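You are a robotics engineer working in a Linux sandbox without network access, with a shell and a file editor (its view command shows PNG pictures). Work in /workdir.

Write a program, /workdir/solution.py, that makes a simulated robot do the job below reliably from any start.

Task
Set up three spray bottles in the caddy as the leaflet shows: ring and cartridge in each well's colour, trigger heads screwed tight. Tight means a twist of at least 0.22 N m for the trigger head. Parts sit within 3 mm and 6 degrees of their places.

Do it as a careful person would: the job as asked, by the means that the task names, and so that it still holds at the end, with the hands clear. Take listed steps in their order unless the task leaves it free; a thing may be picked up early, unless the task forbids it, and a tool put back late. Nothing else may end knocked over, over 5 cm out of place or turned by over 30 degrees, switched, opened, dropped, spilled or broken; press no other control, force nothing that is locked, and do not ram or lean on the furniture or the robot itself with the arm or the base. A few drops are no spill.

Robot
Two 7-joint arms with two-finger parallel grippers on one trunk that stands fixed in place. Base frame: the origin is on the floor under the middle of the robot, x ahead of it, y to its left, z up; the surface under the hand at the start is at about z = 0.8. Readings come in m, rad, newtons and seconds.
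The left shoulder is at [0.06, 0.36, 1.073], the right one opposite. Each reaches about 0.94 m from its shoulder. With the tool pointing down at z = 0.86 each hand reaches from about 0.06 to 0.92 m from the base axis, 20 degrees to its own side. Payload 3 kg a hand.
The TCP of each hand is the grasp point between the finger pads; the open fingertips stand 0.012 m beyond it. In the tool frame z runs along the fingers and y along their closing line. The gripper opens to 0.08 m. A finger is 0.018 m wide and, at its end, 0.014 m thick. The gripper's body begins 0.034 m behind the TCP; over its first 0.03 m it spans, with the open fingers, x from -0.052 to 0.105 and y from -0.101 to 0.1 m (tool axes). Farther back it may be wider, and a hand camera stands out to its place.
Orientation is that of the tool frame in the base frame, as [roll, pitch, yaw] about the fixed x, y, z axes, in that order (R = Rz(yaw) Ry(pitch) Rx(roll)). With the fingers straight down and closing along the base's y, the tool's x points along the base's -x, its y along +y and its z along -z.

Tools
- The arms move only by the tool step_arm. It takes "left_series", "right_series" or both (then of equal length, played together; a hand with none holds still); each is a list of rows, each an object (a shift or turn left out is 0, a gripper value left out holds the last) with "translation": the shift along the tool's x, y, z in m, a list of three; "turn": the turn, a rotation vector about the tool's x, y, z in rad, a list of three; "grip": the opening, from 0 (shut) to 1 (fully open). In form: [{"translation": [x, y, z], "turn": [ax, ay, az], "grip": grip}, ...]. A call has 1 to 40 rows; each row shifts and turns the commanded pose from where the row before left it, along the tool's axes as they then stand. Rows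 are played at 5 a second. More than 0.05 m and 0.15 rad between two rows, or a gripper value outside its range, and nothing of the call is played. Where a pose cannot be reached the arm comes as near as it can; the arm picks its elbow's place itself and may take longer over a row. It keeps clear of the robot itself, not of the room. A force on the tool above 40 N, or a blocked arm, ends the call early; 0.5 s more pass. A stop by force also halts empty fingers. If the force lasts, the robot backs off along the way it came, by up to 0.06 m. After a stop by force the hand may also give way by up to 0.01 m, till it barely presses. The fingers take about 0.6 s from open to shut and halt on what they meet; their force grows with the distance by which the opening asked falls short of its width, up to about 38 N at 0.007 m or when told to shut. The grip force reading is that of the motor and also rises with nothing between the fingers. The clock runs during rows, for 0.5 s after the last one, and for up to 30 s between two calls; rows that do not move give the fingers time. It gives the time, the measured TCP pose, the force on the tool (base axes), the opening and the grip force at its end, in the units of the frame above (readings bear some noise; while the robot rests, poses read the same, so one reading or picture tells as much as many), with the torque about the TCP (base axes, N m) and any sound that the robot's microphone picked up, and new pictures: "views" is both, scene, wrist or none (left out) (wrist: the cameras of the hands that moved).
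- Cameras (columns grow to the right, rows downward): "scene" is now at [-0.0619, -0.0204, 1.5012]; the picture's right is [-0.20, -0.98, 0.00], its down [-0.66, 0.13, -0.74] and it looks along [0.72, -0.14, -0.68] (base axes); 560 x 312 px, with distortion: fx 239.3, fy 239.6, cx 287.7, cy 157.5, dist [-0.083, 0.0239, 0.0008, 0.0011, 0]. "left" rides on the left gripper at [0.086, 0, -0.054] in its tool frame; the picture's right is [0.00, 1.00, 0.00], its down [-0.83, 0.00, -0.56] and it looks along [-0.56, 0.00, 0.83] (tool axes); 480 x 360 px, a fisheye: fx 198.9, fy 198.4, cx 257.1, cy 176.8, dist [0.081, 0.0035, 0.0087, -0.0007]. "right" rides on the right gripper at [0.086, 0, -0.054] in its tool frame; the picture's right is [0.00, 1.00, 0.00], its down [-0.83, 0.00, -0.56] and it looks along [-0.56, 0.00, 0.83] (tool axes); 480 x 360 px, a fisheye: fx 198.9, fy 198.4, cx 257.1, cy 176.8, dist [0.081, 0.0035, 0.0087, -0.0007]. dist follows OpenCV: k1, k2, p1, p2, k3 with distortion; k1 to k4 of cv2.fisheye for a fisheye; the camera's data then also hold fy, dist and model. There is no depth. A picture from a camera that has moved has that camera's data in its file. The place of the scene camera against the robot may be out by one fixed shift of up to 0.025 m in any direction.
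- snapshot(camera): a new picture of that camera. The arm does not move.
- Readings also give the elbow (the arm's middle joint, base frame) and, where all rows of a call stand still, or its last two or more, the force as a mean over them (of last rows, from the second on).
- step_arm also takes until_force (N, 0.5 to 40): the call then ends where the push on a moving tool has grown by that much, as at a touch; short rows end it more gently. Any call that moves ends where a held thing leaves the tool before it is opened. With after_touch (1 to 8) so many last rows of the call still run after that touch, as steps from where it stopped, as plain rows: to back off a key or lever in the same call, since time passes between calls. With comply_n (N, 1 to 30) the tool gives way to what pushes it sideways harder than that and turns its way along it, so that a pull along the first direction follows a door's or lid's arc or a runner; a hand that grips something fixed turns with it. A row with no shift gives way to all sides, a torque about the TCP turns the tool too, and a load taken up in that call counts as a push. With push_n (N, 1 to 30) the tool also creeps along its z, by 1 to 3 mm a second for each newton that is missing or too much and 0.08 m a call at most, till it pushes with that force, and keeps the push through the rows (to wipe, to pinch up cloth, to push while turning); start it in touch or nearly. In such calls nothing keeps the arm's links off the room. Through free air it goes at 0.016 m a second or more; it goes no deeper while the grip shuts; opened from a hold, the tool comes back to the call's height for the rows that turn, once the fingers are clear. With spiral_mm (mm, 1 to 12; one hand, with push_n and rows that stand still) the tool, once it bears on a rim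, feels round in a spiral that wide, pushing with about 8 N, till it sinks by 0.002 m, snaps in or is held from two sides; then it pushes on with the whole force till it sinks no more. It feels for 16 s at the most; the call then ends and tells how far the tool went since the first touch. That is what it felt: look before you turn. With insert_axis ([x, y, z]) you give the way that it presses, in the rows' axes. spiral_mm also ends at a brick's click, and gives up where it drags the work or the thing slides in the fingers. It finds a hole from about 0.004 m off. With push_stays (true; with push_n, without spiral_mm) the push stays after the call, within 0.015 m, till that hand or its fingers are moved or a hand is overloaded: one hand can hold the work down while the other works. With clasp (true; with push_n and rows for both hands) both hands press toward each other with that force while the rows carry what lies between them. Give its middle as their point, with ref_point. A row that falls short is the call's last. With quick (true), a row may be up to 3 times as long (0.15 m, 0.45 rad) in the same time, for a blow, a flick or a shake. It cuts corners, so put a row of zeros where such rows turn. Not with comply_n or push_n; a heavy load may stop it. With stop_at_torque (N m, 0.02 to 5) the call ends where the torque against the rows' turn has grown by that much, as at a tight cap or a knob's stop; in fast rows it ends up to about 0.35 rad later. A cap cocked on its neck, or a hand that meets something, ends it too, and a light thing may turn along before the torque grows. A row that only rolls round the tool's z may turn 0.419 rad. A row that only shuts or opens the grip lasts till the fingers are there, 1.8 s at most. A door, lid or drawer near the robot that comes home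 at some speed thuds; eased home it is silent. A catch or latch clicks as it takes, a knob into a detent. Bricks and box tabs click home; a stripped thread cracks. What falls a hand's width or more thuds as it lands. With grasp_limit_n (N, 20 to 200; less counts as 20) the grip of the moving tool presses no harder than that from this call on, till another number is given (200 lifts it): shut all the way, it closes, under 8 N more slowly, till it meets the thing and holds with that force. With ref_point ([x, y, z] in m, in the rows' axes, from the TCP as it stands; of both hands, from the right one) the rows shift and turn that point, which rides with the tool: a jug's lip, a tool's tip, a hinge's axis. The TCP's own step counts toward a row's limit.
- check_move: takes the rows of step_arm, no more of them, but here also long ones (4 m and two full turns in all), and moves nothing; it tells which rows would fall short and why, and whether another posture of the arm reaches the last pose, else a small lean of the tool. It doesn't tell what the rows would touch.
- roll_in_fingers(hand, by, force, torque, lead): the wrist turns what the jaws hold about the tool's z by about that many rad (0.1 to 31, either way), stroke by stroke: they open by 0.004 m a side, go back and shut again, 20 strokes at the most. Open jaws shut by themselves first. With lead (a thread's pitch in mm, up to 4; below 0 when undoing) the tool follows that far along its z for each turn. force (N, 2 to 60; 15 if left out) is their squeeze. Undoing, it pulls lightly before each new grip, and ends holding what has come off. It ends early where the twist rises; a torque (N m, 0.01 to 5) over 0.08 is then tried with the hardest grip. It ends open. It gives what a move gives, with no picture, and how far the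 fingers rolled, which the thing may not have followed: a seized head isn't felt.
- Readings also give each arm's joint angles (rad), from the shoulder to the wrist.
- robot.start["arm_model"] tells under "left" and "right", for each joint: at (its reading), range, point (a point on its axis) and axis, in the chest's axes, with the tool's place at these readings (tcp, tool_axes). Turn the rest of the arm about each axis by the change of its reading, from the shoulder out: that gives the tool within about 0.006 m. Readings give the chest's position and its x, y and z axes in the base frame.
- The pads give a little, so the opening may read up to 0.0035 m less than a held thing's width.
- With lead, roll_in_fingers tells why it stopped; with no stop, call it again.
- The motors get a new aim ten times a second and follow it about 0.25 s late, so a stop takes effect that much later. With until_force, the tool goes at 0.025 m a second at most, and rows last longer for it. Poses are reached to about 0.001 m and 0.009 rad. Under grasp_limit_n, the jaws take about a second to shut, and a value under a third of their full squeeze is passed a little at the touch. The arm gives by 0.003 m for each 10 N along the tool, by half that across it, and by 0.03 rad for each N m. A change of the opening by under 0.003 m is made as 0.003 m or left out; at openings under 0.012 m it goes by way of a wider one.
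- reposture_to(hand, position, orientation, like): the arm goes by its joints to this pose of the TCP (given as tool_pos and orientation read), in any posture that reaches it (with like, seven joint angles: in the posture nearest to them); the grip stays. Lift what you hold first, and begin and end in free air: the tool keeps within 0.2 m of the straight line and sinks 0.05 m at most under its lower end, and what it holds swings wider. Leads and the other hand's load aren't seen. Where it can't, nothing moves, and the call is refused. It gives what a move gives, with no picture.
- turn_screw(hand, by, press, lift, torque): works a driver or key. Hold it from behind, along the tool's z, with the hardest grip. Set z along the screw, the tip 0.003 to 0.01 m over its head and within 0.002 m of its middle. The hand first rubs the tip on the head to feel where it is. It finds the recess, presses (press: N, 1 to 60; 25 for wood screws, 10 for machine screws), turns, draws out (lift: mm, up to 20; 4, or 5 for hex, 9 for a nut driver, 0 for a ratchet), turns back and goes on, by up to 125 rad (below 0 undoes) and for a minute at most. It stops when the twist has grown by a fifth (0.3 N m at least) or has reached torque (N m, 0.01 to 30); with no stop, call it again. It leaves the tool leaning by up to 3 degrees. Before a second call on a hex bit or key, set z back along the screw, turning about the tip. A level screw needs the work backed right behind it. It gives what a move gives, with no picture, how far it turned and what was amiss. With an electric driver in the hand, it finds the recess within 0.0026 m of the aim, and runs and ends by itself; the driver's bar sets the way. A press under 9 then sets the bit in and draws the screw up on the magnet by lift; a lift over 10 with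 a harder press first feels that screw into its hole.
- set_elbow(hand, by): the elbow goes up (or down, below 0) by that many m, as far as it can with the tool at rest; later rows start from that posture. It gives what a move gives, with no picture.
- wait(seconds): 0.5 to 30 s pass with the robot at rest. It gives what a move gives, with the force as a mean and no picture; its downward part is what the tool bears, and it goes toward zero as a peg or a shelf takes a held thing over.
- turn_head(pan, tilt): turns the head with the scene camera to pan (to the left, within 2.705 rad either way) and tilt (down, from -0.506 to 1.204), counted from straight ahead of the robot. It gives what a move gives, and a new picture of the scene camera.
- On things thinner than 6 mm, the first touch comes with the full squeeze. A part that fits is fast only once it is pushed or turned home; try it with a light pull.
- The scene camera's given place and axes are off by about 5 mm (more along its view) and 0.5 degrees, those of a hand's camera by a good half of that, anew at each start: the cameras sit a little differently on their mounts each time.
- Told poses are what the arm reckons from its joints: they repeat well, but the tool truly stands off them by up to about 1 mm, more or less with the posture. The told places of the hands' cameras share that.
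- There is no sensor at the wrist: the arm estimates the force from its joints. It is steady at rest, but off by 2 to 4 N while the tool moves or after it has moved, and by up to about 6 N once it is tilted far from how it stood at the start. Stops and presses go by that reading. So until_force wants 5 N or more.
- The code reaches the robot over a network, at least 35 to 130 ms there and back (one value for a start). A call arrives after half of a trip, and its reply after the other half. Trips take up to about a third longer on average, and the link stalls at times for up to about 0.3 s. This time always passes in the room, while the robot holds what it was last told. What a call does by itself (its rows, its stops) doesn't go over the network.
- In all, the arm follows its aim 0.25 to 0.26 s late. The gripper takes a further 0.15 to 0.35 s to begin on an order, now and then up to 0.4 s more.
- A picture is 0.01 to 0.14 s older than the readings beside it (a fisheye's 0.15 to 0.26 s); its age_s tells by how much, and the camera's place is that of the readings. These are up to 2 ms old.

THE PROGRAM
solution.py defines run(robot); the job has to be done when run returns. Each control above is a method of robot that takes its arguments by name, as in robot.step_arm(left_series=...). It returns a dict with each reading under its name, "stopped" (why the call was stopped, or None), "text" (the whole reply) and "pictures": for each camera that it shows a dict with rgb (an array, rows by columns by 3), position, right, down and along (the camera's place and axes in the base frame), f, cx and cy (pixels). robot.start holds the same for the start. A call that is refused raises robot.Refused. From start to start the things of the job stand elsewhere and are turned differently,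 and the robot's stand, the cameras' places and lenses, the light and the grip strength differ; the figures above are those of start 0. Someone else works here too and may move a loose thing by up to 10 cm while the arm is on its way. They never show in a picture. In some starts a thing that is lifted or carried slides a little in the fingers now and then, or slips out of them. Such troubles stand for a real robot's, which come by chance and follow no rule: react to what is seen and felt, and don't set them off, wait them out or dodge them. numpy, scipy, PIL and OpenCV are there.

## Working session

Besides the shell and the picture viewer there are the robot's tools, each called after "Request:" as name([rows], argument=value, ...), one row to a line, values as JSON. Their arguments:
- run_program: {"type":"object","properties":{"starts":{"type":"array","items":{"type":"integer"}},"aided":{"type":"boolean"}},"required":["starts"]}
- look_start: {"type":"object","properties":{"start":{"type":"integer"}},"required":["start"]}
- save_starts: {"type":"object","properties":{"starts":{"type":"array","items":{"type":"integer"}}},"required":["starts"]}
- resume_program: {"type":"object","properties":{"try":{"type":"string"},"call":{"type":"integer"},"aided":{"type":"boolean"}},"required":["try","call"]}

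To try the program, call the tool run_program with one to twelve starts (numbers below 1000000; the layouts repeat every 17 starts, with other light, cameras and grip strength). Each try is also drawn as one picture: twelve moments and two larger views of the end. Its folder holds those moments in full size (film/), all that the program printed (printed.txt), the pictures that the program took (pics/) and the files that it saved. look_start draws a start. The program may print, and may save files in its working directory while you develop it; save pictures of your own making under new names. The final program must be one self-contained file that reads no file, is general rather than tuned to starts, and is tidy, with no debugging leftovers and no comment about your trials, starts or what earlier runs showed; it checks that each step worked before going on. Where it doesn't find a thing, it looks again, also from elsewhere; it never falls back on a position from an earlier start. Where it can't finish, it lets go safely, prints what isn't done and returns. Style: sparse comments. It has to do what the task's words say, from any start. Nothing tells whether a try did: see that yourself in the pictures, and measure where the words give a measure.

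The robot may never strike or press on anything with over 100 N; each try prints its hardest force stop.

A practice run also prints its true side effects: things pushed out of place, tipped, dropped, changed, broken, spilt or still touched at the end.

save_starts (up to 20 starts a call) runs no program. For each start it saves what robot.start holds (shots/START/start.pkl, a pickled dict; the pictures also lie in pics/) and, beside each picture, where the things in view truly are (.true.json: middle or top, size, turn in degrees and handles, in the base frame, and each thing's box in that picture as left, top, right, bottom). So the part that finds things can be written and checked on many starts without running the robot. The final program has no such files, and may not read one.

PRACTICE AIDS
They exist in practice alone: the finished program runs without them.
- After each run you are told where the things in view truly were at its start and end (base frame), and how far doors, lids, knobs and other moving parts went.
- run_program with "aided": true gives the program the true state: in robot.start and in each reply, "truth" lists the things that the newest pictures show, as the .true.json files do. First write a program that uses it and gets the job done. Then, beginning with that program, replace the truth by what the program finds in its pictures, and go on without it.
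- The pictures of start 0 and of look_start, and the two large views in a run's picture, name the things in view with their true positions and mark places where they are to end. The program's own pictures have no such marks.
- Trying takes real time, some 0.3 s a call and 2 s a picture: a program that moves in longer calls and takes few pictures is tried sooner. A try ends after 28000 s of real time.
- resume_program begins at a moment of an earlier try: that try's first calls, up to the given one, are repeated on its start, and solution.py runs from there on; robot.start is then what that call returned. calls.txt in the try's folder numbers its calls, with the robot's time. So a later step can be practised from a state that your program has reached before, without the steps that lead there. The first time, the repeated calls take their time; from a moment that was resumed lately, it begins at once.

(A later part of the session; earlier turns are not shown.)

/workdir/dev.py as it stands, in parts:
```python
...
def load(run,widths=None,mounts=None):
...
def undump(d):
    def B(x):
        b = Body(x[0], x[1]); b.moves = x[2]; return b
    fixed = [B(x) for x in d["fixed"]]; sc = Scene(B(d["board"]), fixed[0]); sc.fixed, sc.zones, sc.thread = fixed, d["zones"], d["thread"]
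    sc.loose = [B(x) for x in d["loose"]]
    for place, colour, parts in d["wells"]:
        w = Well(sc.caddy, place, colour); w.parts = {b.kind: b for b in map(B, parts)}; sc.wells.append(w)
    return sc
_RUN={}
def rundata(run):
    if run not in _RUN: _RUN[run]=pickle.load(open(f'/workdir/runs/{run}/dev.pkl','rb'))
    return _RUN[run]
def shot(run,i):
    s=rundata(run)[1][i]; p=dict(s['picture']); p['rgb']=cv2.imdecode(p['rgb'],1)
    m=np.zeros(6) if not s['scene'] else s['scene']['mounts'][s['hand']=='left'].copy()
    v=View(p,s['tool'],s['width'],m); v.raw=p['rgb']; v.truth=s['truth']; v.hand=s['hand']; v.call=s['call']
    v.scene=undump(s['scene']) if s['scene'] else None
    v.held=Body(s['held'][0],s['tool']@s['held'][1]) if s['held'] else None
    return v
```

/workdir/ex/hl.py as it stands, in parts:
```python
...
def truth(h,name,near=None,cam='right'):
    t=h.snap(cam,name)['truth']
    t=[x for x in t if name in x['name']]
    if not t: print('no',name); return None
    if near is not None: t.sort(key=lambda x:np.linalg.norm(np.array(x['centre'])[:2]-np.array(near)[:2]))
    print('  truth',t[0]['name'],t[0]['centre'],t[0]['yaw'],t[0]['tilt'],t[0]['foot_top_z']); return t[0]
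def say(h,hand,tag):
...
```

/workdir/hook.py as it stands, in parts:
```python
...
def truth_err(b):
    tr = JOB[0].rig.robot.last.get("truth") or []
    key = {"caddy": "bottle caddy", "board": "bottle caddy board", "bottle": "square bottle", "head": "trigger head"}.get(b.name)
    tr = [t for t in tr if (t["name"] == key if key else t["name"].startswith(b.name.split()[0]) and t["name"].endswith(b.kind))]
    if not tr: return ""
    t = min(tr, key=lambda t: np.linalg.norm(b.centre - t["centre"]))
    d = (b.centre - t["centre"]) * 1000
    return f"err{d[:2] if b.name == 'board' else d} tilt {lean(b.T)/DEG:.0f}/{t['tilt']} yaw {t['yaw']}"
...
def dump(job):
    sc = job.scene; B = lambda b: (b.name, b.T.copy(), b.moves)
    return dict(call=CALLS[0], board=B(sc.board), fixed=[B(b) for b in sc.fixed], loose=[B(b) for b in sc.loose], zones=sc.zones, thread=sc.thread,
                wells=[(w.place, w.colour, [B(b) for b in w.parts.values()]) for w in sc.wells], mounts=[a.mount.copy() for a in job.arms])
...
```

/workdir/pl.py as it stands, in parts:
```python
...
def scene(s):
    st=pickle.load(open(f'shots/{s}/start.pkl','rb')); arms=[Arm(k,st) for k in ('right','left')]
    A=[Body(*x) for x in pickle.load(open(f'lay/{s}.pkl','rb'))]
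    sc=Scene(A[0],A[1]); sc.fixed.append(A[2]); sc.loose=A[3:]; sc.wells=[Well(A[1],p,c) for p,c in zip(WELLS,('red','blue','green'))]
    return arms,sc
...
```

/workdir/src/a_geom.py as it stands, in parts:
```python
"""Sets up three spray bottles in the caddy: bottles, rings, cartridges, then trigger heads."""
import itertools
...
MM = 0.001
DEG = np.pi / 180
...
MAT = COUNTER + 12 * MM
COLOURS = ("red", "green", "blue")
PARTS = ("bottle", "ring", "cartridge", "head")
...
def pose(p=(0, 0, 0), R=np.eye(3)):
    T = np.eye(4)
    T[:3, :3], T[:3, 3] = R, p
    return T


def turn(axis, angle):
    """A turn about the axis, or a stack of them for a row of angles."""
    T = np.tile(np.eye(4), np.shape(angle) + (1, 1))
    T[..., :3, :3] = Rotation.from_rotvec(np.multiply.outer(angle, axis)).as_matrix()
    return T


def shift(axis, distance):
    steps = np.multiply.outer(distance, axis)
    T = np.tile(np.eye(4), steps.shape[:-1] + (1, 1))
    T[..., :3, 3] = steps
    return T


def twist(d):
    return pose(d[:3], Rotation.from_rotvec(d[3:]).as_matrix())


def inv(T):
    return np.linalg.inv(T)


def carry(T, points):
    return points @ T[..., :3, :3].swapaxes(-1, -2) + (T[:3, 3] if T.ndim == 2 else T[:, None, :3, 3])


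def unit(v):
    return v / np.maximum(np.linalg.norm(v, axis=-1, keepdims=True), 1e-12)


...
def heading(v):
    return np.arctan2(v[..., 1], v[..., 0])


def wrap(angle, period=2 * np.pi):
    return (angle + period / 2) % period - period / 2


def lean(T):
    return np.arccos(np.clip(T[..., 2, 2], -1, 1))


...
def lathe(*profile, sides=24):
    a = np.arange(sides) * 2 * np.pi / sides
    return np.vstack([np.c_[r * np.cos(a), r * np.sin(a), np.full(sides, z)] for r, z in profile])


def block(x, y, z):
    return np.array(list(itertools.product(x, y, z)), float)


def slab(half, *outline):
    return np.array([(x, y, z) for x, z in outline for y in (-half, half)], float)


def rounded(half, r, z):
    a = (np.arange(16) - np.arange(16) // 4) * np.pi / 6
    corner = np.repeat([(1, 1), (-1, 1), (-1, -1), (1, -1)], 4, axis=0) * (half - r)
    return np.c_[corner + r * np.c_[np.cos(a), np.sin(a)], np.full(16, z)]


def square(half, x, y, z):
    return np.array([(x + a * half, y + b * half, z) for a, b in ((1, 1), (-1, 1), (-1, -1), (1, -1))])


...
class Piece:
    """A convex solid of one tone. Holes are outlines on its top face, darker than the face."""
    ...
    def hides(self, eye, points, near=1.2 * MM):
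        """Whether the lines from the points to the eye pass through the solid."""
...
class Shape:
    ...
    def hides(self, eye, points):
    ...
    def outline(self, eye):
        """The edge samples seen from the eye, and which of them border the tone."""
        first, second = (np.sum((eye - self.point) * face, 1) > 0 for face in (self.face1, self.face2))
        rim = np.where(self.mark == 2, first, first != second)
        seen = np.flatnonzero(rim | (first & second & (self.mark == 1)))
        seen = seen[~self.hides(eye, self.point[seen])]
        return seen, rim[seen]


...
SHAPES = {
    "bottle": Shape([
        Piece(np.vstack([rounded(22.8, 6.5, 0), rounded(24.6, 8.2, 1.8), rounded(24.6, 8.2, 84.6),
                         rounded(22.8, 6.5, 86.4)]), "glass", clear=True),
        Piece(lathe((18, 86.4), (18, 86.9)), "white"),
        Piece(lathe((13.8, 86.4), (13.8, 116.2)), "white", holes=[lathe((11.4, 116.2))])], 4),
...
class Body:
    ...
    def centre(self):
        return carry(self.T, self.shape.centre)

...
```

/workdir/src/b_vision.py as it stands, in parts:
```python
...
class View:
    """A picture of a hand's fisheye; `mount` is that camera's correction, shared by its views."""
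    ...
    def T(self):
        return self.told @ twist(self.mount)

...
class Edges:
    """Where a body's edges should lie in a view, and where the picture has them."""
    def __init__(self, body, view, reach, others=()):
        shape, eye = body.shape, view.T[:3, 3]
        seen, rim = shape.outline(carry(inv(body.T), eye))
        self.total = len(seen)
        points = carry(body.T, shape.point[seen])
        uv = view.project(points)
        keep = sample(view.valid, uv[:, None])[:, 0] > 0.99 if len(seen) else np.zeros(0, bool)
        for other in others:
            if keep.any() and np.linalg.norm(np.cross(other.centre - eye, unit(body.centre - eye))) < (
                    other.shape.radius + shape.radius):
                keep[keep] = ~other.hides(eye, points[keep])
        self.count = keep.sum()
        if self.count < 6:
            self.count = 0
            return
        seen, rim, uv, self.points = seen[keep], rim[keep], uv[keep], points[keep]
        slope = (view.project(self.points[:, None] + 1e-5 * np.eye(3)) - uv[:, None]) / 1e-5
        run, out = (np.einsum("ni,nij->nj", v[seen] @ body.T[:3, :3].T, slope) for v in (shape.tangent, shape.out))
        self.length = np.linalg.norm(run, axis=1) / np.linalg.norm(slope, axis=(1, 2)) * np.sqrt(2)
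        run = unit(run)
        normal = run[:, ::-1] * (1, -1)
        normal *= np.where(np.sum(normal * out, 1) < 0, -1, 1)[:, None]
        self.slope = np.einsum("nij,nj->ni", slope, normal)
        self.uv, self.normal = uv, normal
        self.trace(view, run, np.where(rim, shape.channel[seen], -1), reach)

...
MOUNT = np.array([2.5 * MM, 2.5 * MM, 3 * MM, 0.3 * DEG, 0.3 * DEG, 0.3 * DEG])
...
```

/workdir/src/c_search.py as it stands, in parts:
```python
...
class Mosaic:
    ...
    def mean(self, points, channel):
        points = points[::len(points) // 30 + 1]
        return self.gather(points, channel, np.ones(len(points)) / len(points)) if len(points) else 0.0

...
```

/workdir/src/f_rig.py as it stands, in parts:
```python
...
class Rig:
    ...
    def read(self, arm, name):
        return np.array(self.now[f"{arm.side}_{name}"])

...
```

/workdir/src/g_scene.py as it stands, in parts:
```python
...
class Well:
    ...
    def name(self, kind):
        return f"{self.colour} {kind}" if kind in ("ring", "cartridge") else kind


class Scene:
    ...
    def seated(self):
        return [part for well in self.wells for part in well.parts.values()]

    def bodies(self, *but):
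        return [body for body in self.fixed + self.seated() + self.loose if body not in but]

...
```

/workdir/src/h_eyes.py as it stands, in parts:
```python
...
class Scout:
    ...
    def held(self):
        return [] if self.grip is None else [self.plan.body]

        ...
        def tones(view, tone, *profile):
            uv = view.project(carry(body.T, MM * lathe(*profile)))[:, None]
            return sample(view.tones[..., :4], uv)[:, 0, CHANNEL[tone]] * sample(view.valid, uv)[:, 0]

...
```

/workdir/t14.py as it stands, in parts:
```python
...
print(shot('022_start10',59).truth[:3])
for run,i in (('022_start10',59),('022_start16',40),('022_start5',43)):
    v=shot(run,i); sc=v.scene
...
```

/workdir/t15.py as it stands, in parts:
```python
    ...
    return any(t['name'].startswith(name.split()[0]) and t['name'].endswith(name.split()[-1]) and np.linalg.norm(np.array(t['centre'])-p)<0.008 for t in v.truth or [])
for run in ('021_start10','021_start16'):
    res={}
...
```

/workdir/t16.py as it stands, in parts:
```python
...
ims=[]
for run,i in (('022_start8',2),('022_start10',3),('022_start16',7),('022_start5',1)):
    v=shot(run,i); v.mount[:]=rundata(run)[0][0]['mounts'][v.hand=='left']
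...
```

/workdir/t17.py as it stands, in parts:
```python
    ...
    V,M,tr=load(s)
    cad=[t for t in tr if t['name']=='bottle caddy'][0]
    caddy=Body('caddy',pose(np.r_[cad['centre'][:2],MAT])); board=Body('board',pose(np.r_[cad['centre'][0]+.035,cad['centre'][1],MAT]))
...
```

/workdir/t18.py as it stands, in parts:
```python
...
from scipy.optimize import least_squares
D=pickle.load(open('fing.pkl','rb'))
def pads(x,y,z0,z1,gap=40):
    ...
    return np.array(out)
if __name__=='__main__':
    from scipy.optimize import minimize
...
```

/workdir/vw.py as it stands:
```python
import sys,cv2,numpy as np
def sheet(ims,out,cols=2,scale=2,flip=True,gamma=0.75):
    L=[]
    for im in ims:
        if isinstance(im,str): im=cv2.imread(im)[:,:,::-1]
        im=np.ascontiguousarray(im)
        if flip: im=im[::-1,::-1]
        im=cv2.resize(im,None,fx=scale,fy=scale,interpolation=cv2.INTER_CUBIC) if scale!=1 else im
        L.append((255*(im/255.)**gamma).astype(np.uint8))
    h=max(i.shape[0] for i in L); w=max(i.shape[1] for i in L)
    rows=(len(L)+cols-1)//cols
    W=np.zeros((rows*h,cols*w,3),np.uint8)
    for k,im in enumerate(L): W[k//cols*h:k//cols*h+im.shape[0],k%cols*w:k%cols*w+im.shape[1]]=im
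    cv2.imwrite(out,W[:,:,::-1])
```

View /workdir/v/a.png

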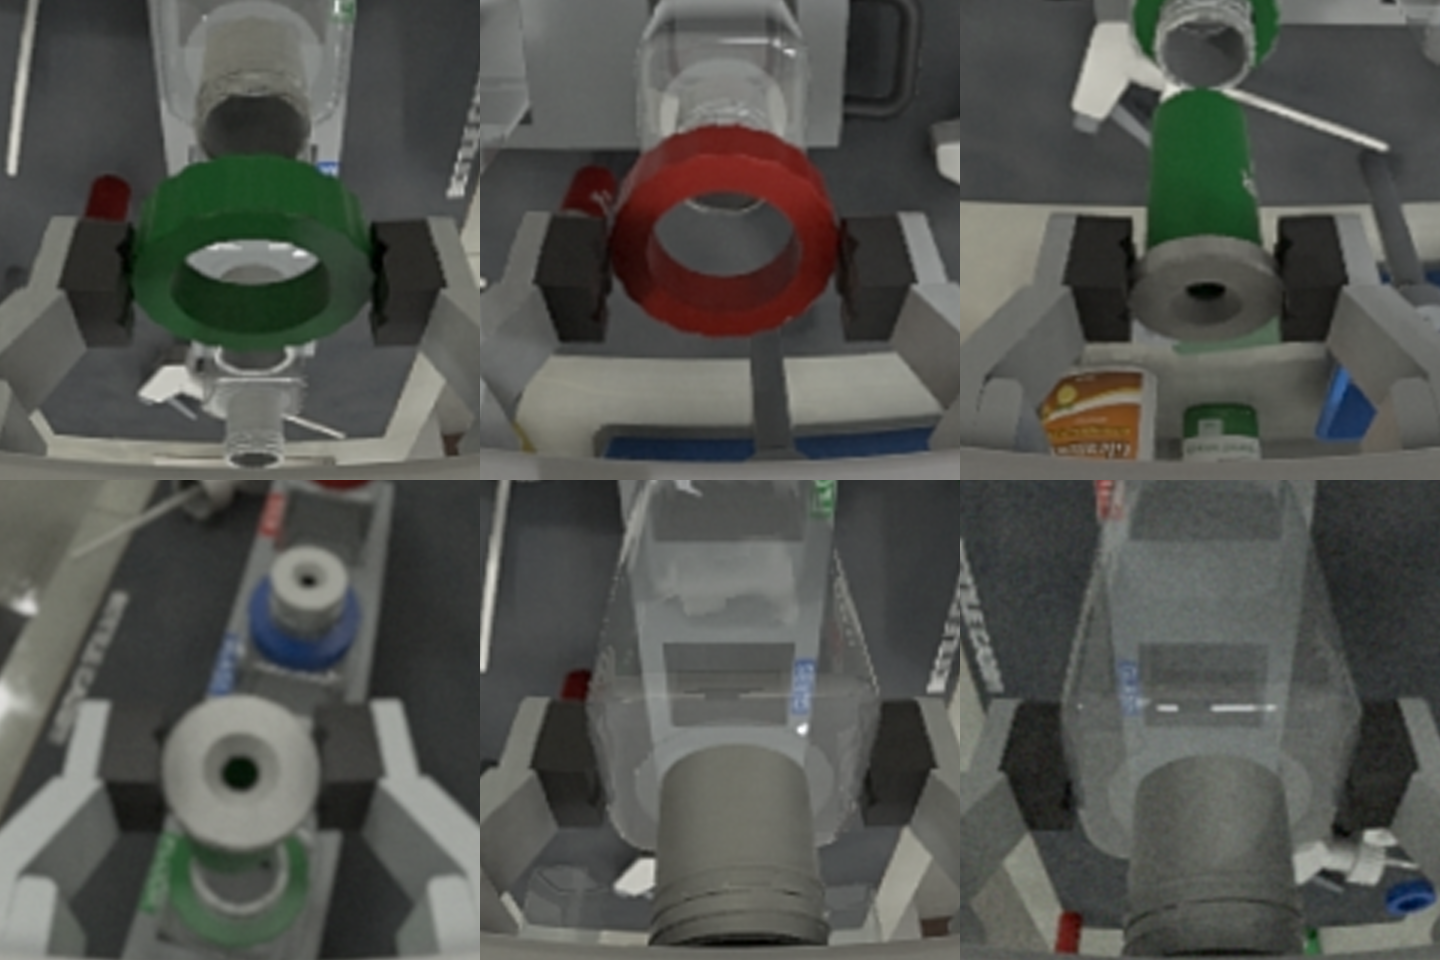

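```bash
cd /workdir && python - <<'EOF'
def sub(f, a, b):
    s=open(f).read(); assert s.count(a)==1, (f, a, s.count(a)); open(f,'w').write(s.replace(a,b))
sub('src/a_geom.py','''        seen = seen[~self.hides(eye, self.point[seen])]
''','''        seen = seen[~self.hides(eye, self.point[seen] + np.outer(self.mark[seen] == 2, 1.5 * MM * Z))]
''')
EOF
cat > ba.py <<'EOF'
from dev import *
import scipy.sparse as sp, scipy.sparse.linalg as sl
def ring(c,d):
    wall = lathe((d[0], 0), (d[1], d[2]), (d[0], d[3]), (d[1], d[4])).reshape(4, 24, 3)
    return Shape([Piece(wall[:, [k - 2, k - 1, k]].reshape(-1, 3), c, creases=True) for k in range(0, 24, 2)], 3.5)
def cart(c,d):
    return Shape([Piece(lathe((d[0]-d[7], d[1]),(d[0], d[1]+1.5), (d[0], d[3])), c), Piece(lathe((d[2], d[3]), (d[2], d[4])), "white", holes=[lathe((d[5], d[6]), sides=12)])], 3)
def bottle(d):
    return Shape([Piece(np.vstack([rounded(d[0]-d[2], d[1]-d[2], 0), rounded(d[0], d[1], d[2]), rounded(d[0], d[1], d[3]-d[4]), rounded(d[0]-d[4], d[1]-d[4], d[3])]), "glass", clear=True),
        Piece(lathe((d[5], d[6]-.5), (d[5], d[6])), "white"), Piece(lathe((d[7], d[6]-.5), (d[8], d[9])), "white", holes=[lathe((d[10], d[9]))])], 4)
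def head(d):
    o=np.reshape(d[7:23],(-1,2)); m=o.mean(0); n=unit(np.roll(o,-1,0)-o)[:,::-1]*(-1,1); n2=n+np.roll(n,1,0); inner=o-d[6]*n2/np.sum(n2*n,1)[:,None]
    return Shape([Piece(lathe((d[0], 0), (d[0], d[2]), sides=12), "white"), Piece(lathe((d[1], d[2]), (d[1], d[3])), "white"), Piece(lathe((d[4], d[3]), (d[4], 133)), "white"),
        Piece(np.vstack([slab(d[5]-d[6],*o),slab(d[5],*inner)]), "white"), Piece(block((37, d[23]), (-d[24], d[24]), (d[25], d[26])), "grey"),
        Piece(slab(d[27], (d[28], 137.8), (d[29], 137.8), (d[30], d[31]), (d[32], d[33])), "grey")], 4)
def caddy(d): return Shape([Piece(block((-d[0], d[0]), (-d[1], d[1]), (0, d[2])), "white", creases=True, holes=[square(d[3], 0,y,d[2]) for y in (100,0,-100)])], 7)
def board(d):
    P=[Piece(block((-d[0], d[0]), (-d[1], d[1]), (-0.5, 0)), "dark")]
    for y in (-d[8],0,d[8]):
        foot=np.array([d[7],y,0]); P+=[Piece(lathe((d[2], 0), (d[2], d[4]), sides=16) + foot, "grey"), Piece(lathe((d[3], d[4]), (d[3], d[5]), sides=16) + foot, "grey", creases=True, holes=[lathe((d[6], d[5]), sides=12) + foot])]
    return Shape(P,14)
def pads(d,gap=40):
    sh=Shape([Piece(block((-d[0],d[4]),(s*(gap+1),s*(gap+d[1])),(d[2],d[3])),'dark') for s in (-1,1)],1.5)
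    k=abs(sh.point[:,1])>(gap+2)*MM
    for a in ('point','tangent','face1','face2','out','mark','channel'): setattr(sh,a,getattr(sh,a)[k])
    return sh
DIM=dict(ring=[14.5,21.9,.3,12.8,10.5],cartridge=[10.3,.3,13.7,46.3,48.8,3.1,47.9,.8],bottle=[24.8,8.2,1.8,86.4,1.8,18,86.9,13.8,13.8,116.2,11.4],
  head=[2,17.9,94.6,113,11.5,10.4,1.2,-23.7,141,-22.5,146,-15,152,-8,153.8,37.4,154.9,37.4,137.8,11.2,131.9,-12.9,131.9,50.7,6.4,142,153,4.8,24.7,36.2,49,108.2,45,105.6],
  caddy=[36,145,40.8,26],board=[158.4,389.4,7.7,14,103,114.5,3.9,115,120],pads=[9,9,-5,10,9])
SIG={k:np.full(len(v),1.) for k,v in DIM.items()}; SIG['pads']*=2; SIG['pads'][[0,4]]=.3; SIG['caddy'][2]=.3; SIG['board'][5]=.4
DIM={k:np.array(v,float) for k,v in DIM.items()}; DIM0={k:v.copy() for k,v in DIM.items()}
def make(name,d):
    w=name.split(); return {'ring':ring,'cartridge':cart}[w[1]](w[0],d) if len(w)>1 else globals()[name](d)
ALL=['bottle','head','caddy','board','pads']+[f'{c} {k}' for c in COLOURS for k in ('ring','cartridge')]
_skin=Piece.skin; Piece.skin=lambda s,step:s.corners
def build():
    for n in ALL:
        d=DIM[n.split()[-1]]; sh=SHAPES[n]=make(n,d); J=np.zeros((len(sh.point),3,len(d)))
        for k in range(len(d)):
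            p=make(n,d+1e-3*np.eye(len(d))[k]).point; q=p[cKDTree(p).query(sh.point)[1]]; g=(q-sh.point)/1e-3; g[np.linalg.norm(g,axis=1)>5*MM]=0; J[:,:,k]=g
        sh.J=J; sh.tree=cKDTree(sh.point)
KEY={"caddy": "bottle caddy", "board": "bottle caddy board", "bottle": "square bottle", "head": "trigger head"}
def match(b,truth,tol=.014):
    key=KEY.get(b.name); L=[t for t in truth or [] if (t["name"] == key if key else t["name"].startswith(b.name.split()[0]) and t["name"].endswith(b.kind))]
    L=[t for t in L if np.linalg.norm((b.centre-t['centre'])[:2 if b.kind=='board' else 3])<tol]
    return L[0] if L else None
VIEWS=[]; INST={}; MOUNTS={}
def inst(run,b,t,held=None):
    key=(run,b.name,tuple(t['centre']),t['yaw'],held)
    if key not in INST:
        n=Body(b.name,b.T.copy()); n.t=t; n.held=held is not None; n.up=t['tilt']<=(1 if n.held else 0) and b.kind!='head'
        if n.up:
            yaw=heading(b.T[:3,0]); yaw+=wrap(t['yaw']*DEG-yaw,np.pi/2) if b.kind in('bottle','caddy','board') else 0
            z=MAT if b.kind in('caddy','board') or abs(t['foot_top_z'][0]-MAT)<.0011 else t['centre'][2]-b.shape.centre[2]
            n.T=pose(np.r_[t['centre'][:2],z])@turn(Z,yaw); n.exact=z==MAT
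        elif n.held: n.T=shift(t['centre']-b.centre,1)@n.T
        n.T0=n.T.copy(); n.x=np.zeros(6); INST[key]=n
    return INST[key]
def add(run,v,bodies,held=None,i=0):
    v.mount=MOUNTS.setdefault((run,v.hand),v.mount.copy()); v.mkey=(run,v.hand); v.arm=np.zeros(6); v.told0=v.told.copy(); v.run=run; v.i=i
    v.bodies=[inst(run,b,t) for b in bodies for t in [match(b,v.truth)] if t]
    if held is not None:
        t=match(held,v.truth,.02)
        if t and (t['tilt']<=1 or abs(t['tilt']-lean(held.T)/DEG)<3.5): v.bodies.append(inst(run,held,t,i))
        else: return
    v.tones=v.tones.astype(np.float16); v.rgb=v.rgb.astype(np.float16); v.valid=v.valid.astype(np.uint8); v.raw=None; VIEWS.append(v)
def finger(run,hand,ps,tool):
    p=dict(ps[0]); p['rgb']=np.mean([x['rgb'] for x in ps],0); v=View(p,tool,.08,MOUNTS[run,hand]); v.valid[:]=1; v.mkey=(run,hand); v.arm=None; v.run=run; v.i=-1
    b=Body('pads',tool.copy()); b.x=None; v.bodies=[b]; VIEWS.append(v)
def gather(runs,old):
    for run in runs:
        ST,SH=rundata(run); first=undump(ST[0]); seen=set()
        for i,s in enumerate(SH[:66]):
            k=tuple(np.round(s['tool'][:3].ravel(),2))
            if k in seen or i==0: continue
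            seen.add(k); v=shot(run,i); sc=first if s['call']<=ST[0]['call'] else v.scene
            v.mount[:]=ST[0]['mounts'][v.hand=='left']
            add(run,v,[sc.board,sc.caddy]+sc.loose+sc.seated(),v.held,i)
        for h in ('right','left'):
            ss=[s for s in SH[:11] if s['hand']==h]
            finger(run,h,[dict(s['picture'],rgb=cv2.imdecode(s['picture']['rgb'],1)) for s in ss],ss[0]['tool'])
        _RUN.clear()
    D=pickle.load(open('fing.pkl','rb'))
    for s in old:
        V,M,th=load(s); B=[Body(n,T) for n,T in pickle.load(open(f'lay/{s}.pkl','rb')) if n!='leaflet']
        for _,h,p,tool,m in [d for d in D if d[0]==s]: M[h][:]=m
        for v in V: add(s,v,B)
        for _,h,p,tool,m in [d for d in D if d[0]==s]: finger(s,h,[p],tool)
from dev import _RUN
import dev
def step(reach,dims=True):
    idx={}; n=0
    def slot(k,size):
        nonlocal n
        if k not in idx: idx[k]=np.arange(n,n+size); n+=size
        return idx[k]
    R,C,Vv,g=[],[],[],{}
    def put(ix,H,b):
        R.append(np.repeat(ix,len(ix))); C.append(np.tile(ix,len(ix))); Vv.append(H.ravel())
        for i,x in zip(ix,b): g[i]=g.get(i,0)+x
    stat={}
    for v in VIEWS:
        w=v.__class__.__new__(v.__class__); w.__dict__.update(v.__dict__)
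        for a in ('rgb','tones','valid'): setattr(w,a,getattr(v,a).astype(np.float32))
        if v.arm is not None: w.told=v.tool@twist(v.arm)@inv(v.tool)@v.told0
        for b in v.bodies:
            b.shape=SHAPES[b.name]; dist=np.linalg.norm(b.centre-w.T[:3,3])
            if dist>(.33 if b.kind in PARTS else .6): continue
            e=Edges(b,w,reach*(2 if dist<.13 or b.name=='pads' else 1),[o for o in v.bodies if o is not b])
            if e.count<12: continue
            def blk(F,sign): return sign*np.c_[e.slope@F[:3,:3],np.cross(e.points-F[:3,3],e.slope)@F[:3,:3]]
            k=b.shape.tree.query(carry(inv(b.T),e.points))[1]
            J=[blk(w.T,-1),np.einsum('ni,nij->nj',e.slope@b.T[:3,:3],b.shape.J[k])*dims]; ix=[slot(v.mkey,6),slot(b.kind,len(DIM[b.kind]))]
            if v.arm is not None: J+=[blk(v.tool,-1),blk(pose(b.centre),1)]; ix+=[slot(id(v),6),slot(id(b),6)]
            J=np.hstack(J); r=reach*(2 if dist<.13 or b.name=='pads' else 1)
            wt=e.trust/(1+(e.miss/(r/2))**2)**2/.7**2*min(1,60/e.count)*(3 if b.name=='pads' else 1)
            put(np.concatenate(ix),(J.T*wt)@J,J.T@(wt*e.miss))
            stat.setdefault(b.kind+('H' if getattr(b,'held',0) else 'n' if dist<.19 else ''),[]).append(np.sum(e.trust*np.exp(-(e.miss/.9)**2))/np.minimum(e.length,1).sum())
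    def prior(k,x,s):
        if k in idx: put(idx[k],np.diag(1/np.asarray(s)**2),-np.asarray(x)/np.asarray(s)**2)
    for k,m in MOUNTS.items(): prior(k,m,MOUNT)
    for k in DIM: prior(k,DIM[k]-DIM0[k],SIG[k])
    for v in VIEWS:
        if v.arm is not None: prior(id(v),v.arm,[.6*MM]*3+[.08*DEG]*3)
    for b in INST.values():
        round_=b.kind in('ring','cartridge')
        if b.up: s=[.35*MM,.35*MM,(.1 if b.exact else .35)*MM]+[(.6 if b.held else .1)*DEG]*2+[(.4 if b.kind in('bottle',) or round_ else .2)*DEG]
        else: s=[3*MM]*3+[8*DEG]*3
        prior(id(b),b.x,s)
        if not b.up and id(b) in idx:
            c0=np.array({'head':(13.5,0,77.5)}.get(b.kind,b.shape.centre/MM))*MM; arm=b.T[:3,:3]@(c0-b.shape.centre); J=np.c_[np.eye(3),-np.cross(np.eye(3),arm)]; ix=idx[id(b)]
            if b.kind=='head':
                J=np.c_[J,b.T[:3,:3]*MM]; ix=np.r_[ix,slot('hc',3)]; arm=arm+b.T[:3,:3]@HC*MM
            put(ix,J.T@J/(.4*MM)**2,J.T@(b.t['centre']-b.centre-arm)/(.4*MM)**2)
    prior('hc',HC,[3,3,3])
    H=sp.coo_matrix((np.concatenate(Vv),(np.concatenate(R),np.concatenate(C))),(n,n)).tocsc(); s=1/np.sqrt(H.diagonal()); Sd=sp.diags(s)
    x=s*sl.spsolve((Sd@H@Sd).tocsc(),s*np.array([g.get(i,0) for i in range(n)]))
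    for k,m in MOUNTS.items(): m+=x[idx[k]] if k in idx else 0
    for k in DIM: DIM[k]+=x[idx[k]]
    HC[:]+=x[idx['hc']]
    for v in VIEWS:
        if id(v) in idx: v.arm+=x[idx[id(v)]]
    for b in INST.values():
        if id(b) in idx: d=x[idx[id(b)]]; b.x+=d; F=pose(b.centre); b.T=F@twist(d)@inv(F)@b.T
    print(reach,{k:(len(a),round(float(np.mean(a)),2)) for k,a in sorted(stat.items())},flush=True)
HC=np.zeros(3)
if __name__=='__main__':
    build(); gather(['021_start10','021_start16','022_start5','022_start8','022_start16'],[0,1,2,3,6,7,9,12,13,14]); print(len(VIEWS),len(INST),flush=True)
    for r,d in ((4,0),(3,0),(3,1),(2.5,1),(2,1),(2,1),(1.5,1),(1.5,1),(1.5,1)): step(r,d); build()
    for k in DIM: print(k,np.round(DIM[k],1).tolist())
    M=np.array(list(MOUNTS.values())); print('hc',HC,'mount',M.mean(0)/MOUNT*(2.5,2.5,3,.3,.3,.3),M.std(0)/MOUNT*(2.5,2.5,3,.3,.3,.3))
    A=np.array([v.arm for v in VIEWS if v.arm is not None]); print('arm',A.mean(0)*1000,A.std(0)*1000)
    pickle.dump((DIM,MOUNTS,[(v.run,v.i,v.mkey[1],v.tool,v.arm) for v in VIEWS],{k:b.T for k,b in INST.items()}),open('ba.pkl','wb'))
EOF
time python ba.py
```

```text
371 328
4 {'board': (277, 0.62), 'boardn': (21, 0.54), 'bottle': (332, 0.4), 'bottleH': (25, 0.2), 'bottlen': (70, 0.31), 'caddy': (296, 0.57), 'caddyn': (2, 0.15), 'cartridge': (240, 0.46), 'cartridgeH': (12, 0.27), 'cartridgen': (34, 0.35), 'head': (302, 0.67), 'headH': (2, 0.13), 'headn': (6, 0.33), 'padsn': (30, 0.16), 'ring': (236, 0.36), 'ringH': (15, 0.15), 'ringn': (71, 0.33)}
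3 {'board': (277, 0.77), 'boardn': (21, 0.74), 'bottle': (333, 0.56), 'bottleH': (25, 0.29), 'bottlen': (71, 0.46), 'caddy': (295, 0.77), 'caddyn': (2, 0.68), 'cartridge': (239, 0.68), 'cartridgeH': (12, 0.53), 'cartridgen': (34, 0.52), 'head': (302, 0.78), 'headH': (2, 0.3), 'headn': (6, 0.74), 'padsn': (30, 0.61), 'ring': (234, 0.59), 'ringH': (15, 0.26), 'ringn': (74, 0.51)}
3 {'board': (277, 0.78), 'boardn': (21, 0.76), 'bottle': (332, 0.6), 'bottleH': (25, 0.31), 'bottlen': (71, 0.51), 'caddy': (295, 0.79), 'caddyn': (2, 0.7), 'cartridge': (238, 0.7), 'cartridgeH': (12, 0.56), 'cartridgen': (36, 0.56), 'head': (302, 0.79), 'headH': (2, 0.37), 'headn': (6, 0.8), 'padsn': (30, 0.7), 'ring': (234, 0.66), 'ringH': (15, 0.31), 'ringn': (74, 0.59)}
2.5 {'board': (277, 0.82), 'boardn': (21, 0.8), 'bottle': (331, 0.63), 'bottleH': (25, 0.34), 'bottlen': (72, 0.57), 'caddy': (296, 0.81), 'caddyn': (2, 0.79), 'cartridge': (237, 0.76), 'cartridgeH': (12, 0.6), 'cartridgen': (36, 0.68), 'head': (303, 0.82), 'headH': (2, 0.56), 'headn': (6, 0.86), 'padsn': (30, 0.9), 'ring': (236, 0.76), 'ringH': (15, 0.48), 'ringn': (74, 0.69)}
2 {'board': (277, 0.82), 'boardn': (21, 0.81), 'bottle': (331, 0.66), 'bottleH': (25, 0.35), 'bottlen': (72, 0.61), 'caddy': (295, 0.81), 'caddyn': (2, 0.79), 'cartridge': (238, 0.75), 'cartridgeH': (12, 0.64), 'cartridgen': (37, 0.72), 'head': (303, 0.83), 'headH': (2, 0.66), 'headn': (6, 0.88), 'padsn': (30, 0.93), 'ring': (236, 0.79), 'ringH': (15, 0.59), 'ringn': (74, 0.72)}
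2 {'board': (277, 0.82), 'boardn': (21, 0.81), 'bottle': (331, 0.66), 'bottleH': (25, 0.37), 'bottlen': (72, 0.62), 'caddy': (295, 0.81), 'caddyn': (2, 0.79), 'cartridge': (237, 0.7), 'cartridgeH': (12, 0.58), 'cartridgen': (37, 0.65), 'head': (303, 0.83), 'headH': (2, 0.69), 'headn': (6, 0.89), 'padsn': (30, 0.93), 'ring': (236, 0.79), 'ringH': (15, 0.65), 'ringn': (74, 0.73)}
1.5 {'board': (276, 0.82), 'boardn': (22, 0.8), 'bottle': (331, 0.66), 'bottleH': (25, 0.39), 'bottlen': (72, 0.64), 'caddy': (295, 0.82), 'caddyn': (2, 0.79), 'cartridge': (237, 0.75), 'cartridgeH': (12, 0.6), 'cartridgen': (37, 0.71), 'head': (303, 0.84), 'headH': (2, 0.7), 'headn': (6, 0.89), 'padsn': (30, 0.93), 'ring': (236, 0.79), 'ringH': (15, 0.67), 'ringn': (74, 0.73)}
1.5 {'board': (276, 0.82), 'boardn': (22, 0.8), 'bottle': (331, 0.66), 'bottleH': (25, 0.4), 'bottlen': (72, 0.64), 'caddy': (295, 0.82), 'caddyn': (2, 0.79), 'cartridge': (237, 0.78), 'cartridgeH': (12, 0.59), 'cartridgen': (37, 0.74), 'head': (303, 0.84), 'headH': (2, 0.71), 'headn': (6, 0.9), 'padsn': (30, 0.93), 'ring': (236, 0.79), 'ringH': (15, 0.67), 'ringn': (74, 0.73)}
1.5 {'board': (276, 0.82), 'boardn': (22, 0.8), 'bottle': (331, 0.66), 'bottleH': (25, 0.4), 'bottlen': (72, 0.64), 'caddy': (295, 0.82), 'caddyn': (2, 0.79), 'cartridge': (237, 0.77), 'cartridgeH': (12, 0.6), 'cartridgen': (37, 0.76), 'head': (303, 0.84), 'headH': (2, 0.71), 'headn': (6, 0.9), 'padsn': (30, 0.93), 'ring': (236, 0.79), 'ringH': (15, 0.67), 'ringn': (74, 0.73)}
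ring [14.7, 21.7, 0.1, 12.4, 12.0]
cartridge [10.7, -0.5, 13.6, 47.2, 48.6, 3.1, 47.9, 2.1]
bottle [24.7, 9.3, -0.2, 84.9, 1.5, 18.0, 85.6, 13.4, 13.8, 115.4, 11.4]
head [1.9, 17.8, 93.3, 111.5, 11.6, 9.3, 0.7, -24.7, 139.6, -23.1, 143.6, -15.5, 151.4, -8.1, 152.4, 37.3, 154.7, 37.5, 137.6, 12.6, 130.4, -14.2, 130.6, 50.6, 6.1, 140.2, 152.2, 4.7, 23.9, 35.4, 49.0, 106.0, 44.2, 104.6]
caddy [36.0, 144.9, 39.2, 26.0]
board [157.5, 387.4, 7.9, 13.9, 101.0, 113.0, 3.8, 115.0, 120.0]
pads [9.6, 9.2, -4.6, 9.4, 9.7]
hc [-0.3902 -0.5043 -0.3982] mount [ 0.3974 -0.1689 -0.8583 -0.1146  0.0634 -0.0397] [1.5852 2.144  3.5461 0.2429 0.1687 0.1684]
arm [ 0.0038 -0.0497 -0.0025 -0.0193 -0.0091  0.0079] [0.6476 0.8266 0.3126 0.5921 0.544  0.3814]
real	9m30.949s
user	8m17.220s
sys	0m6.106s
```

```bash
cd /workdir; ls; wc -l src/*.py hook.py; cat build.sh; nproc
```

```text
__pycache__
ba.pkl
ba.py
both.sh
build.sh
dev.py
dims.py
ex
fing.pkl
hook.py
lay
mk.py
mk2.py
mock.py
pics
pl.py
runs
shots
solution.py
src
start0
t1.py
t10.py
t11.py
t12.py
t13.py
t14.py
t15.py
t16.py
t17.py
t18.py
t2.py
t3.py
t4.py
t5.py
t6.py
t7.py
t8.py
t9.py
tr.py
v
vw.py
  259 src/a_geom.py
  172 src/b_vision.py
  224 src/c_search.py
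  154 src/d_arm.py
  273 src/e_plan.py
   84 src/f_rig.py
  101 src/g_scene.py
  197 src/h_eyes.py
  313 src/i_job.py
  102 hook.py
 1879 total
cd /workdir; cat src/*.py > solution.py; [ "$1" = final ] || cat hook.py >> solution.py; python -m py_compile solution.py
2
```

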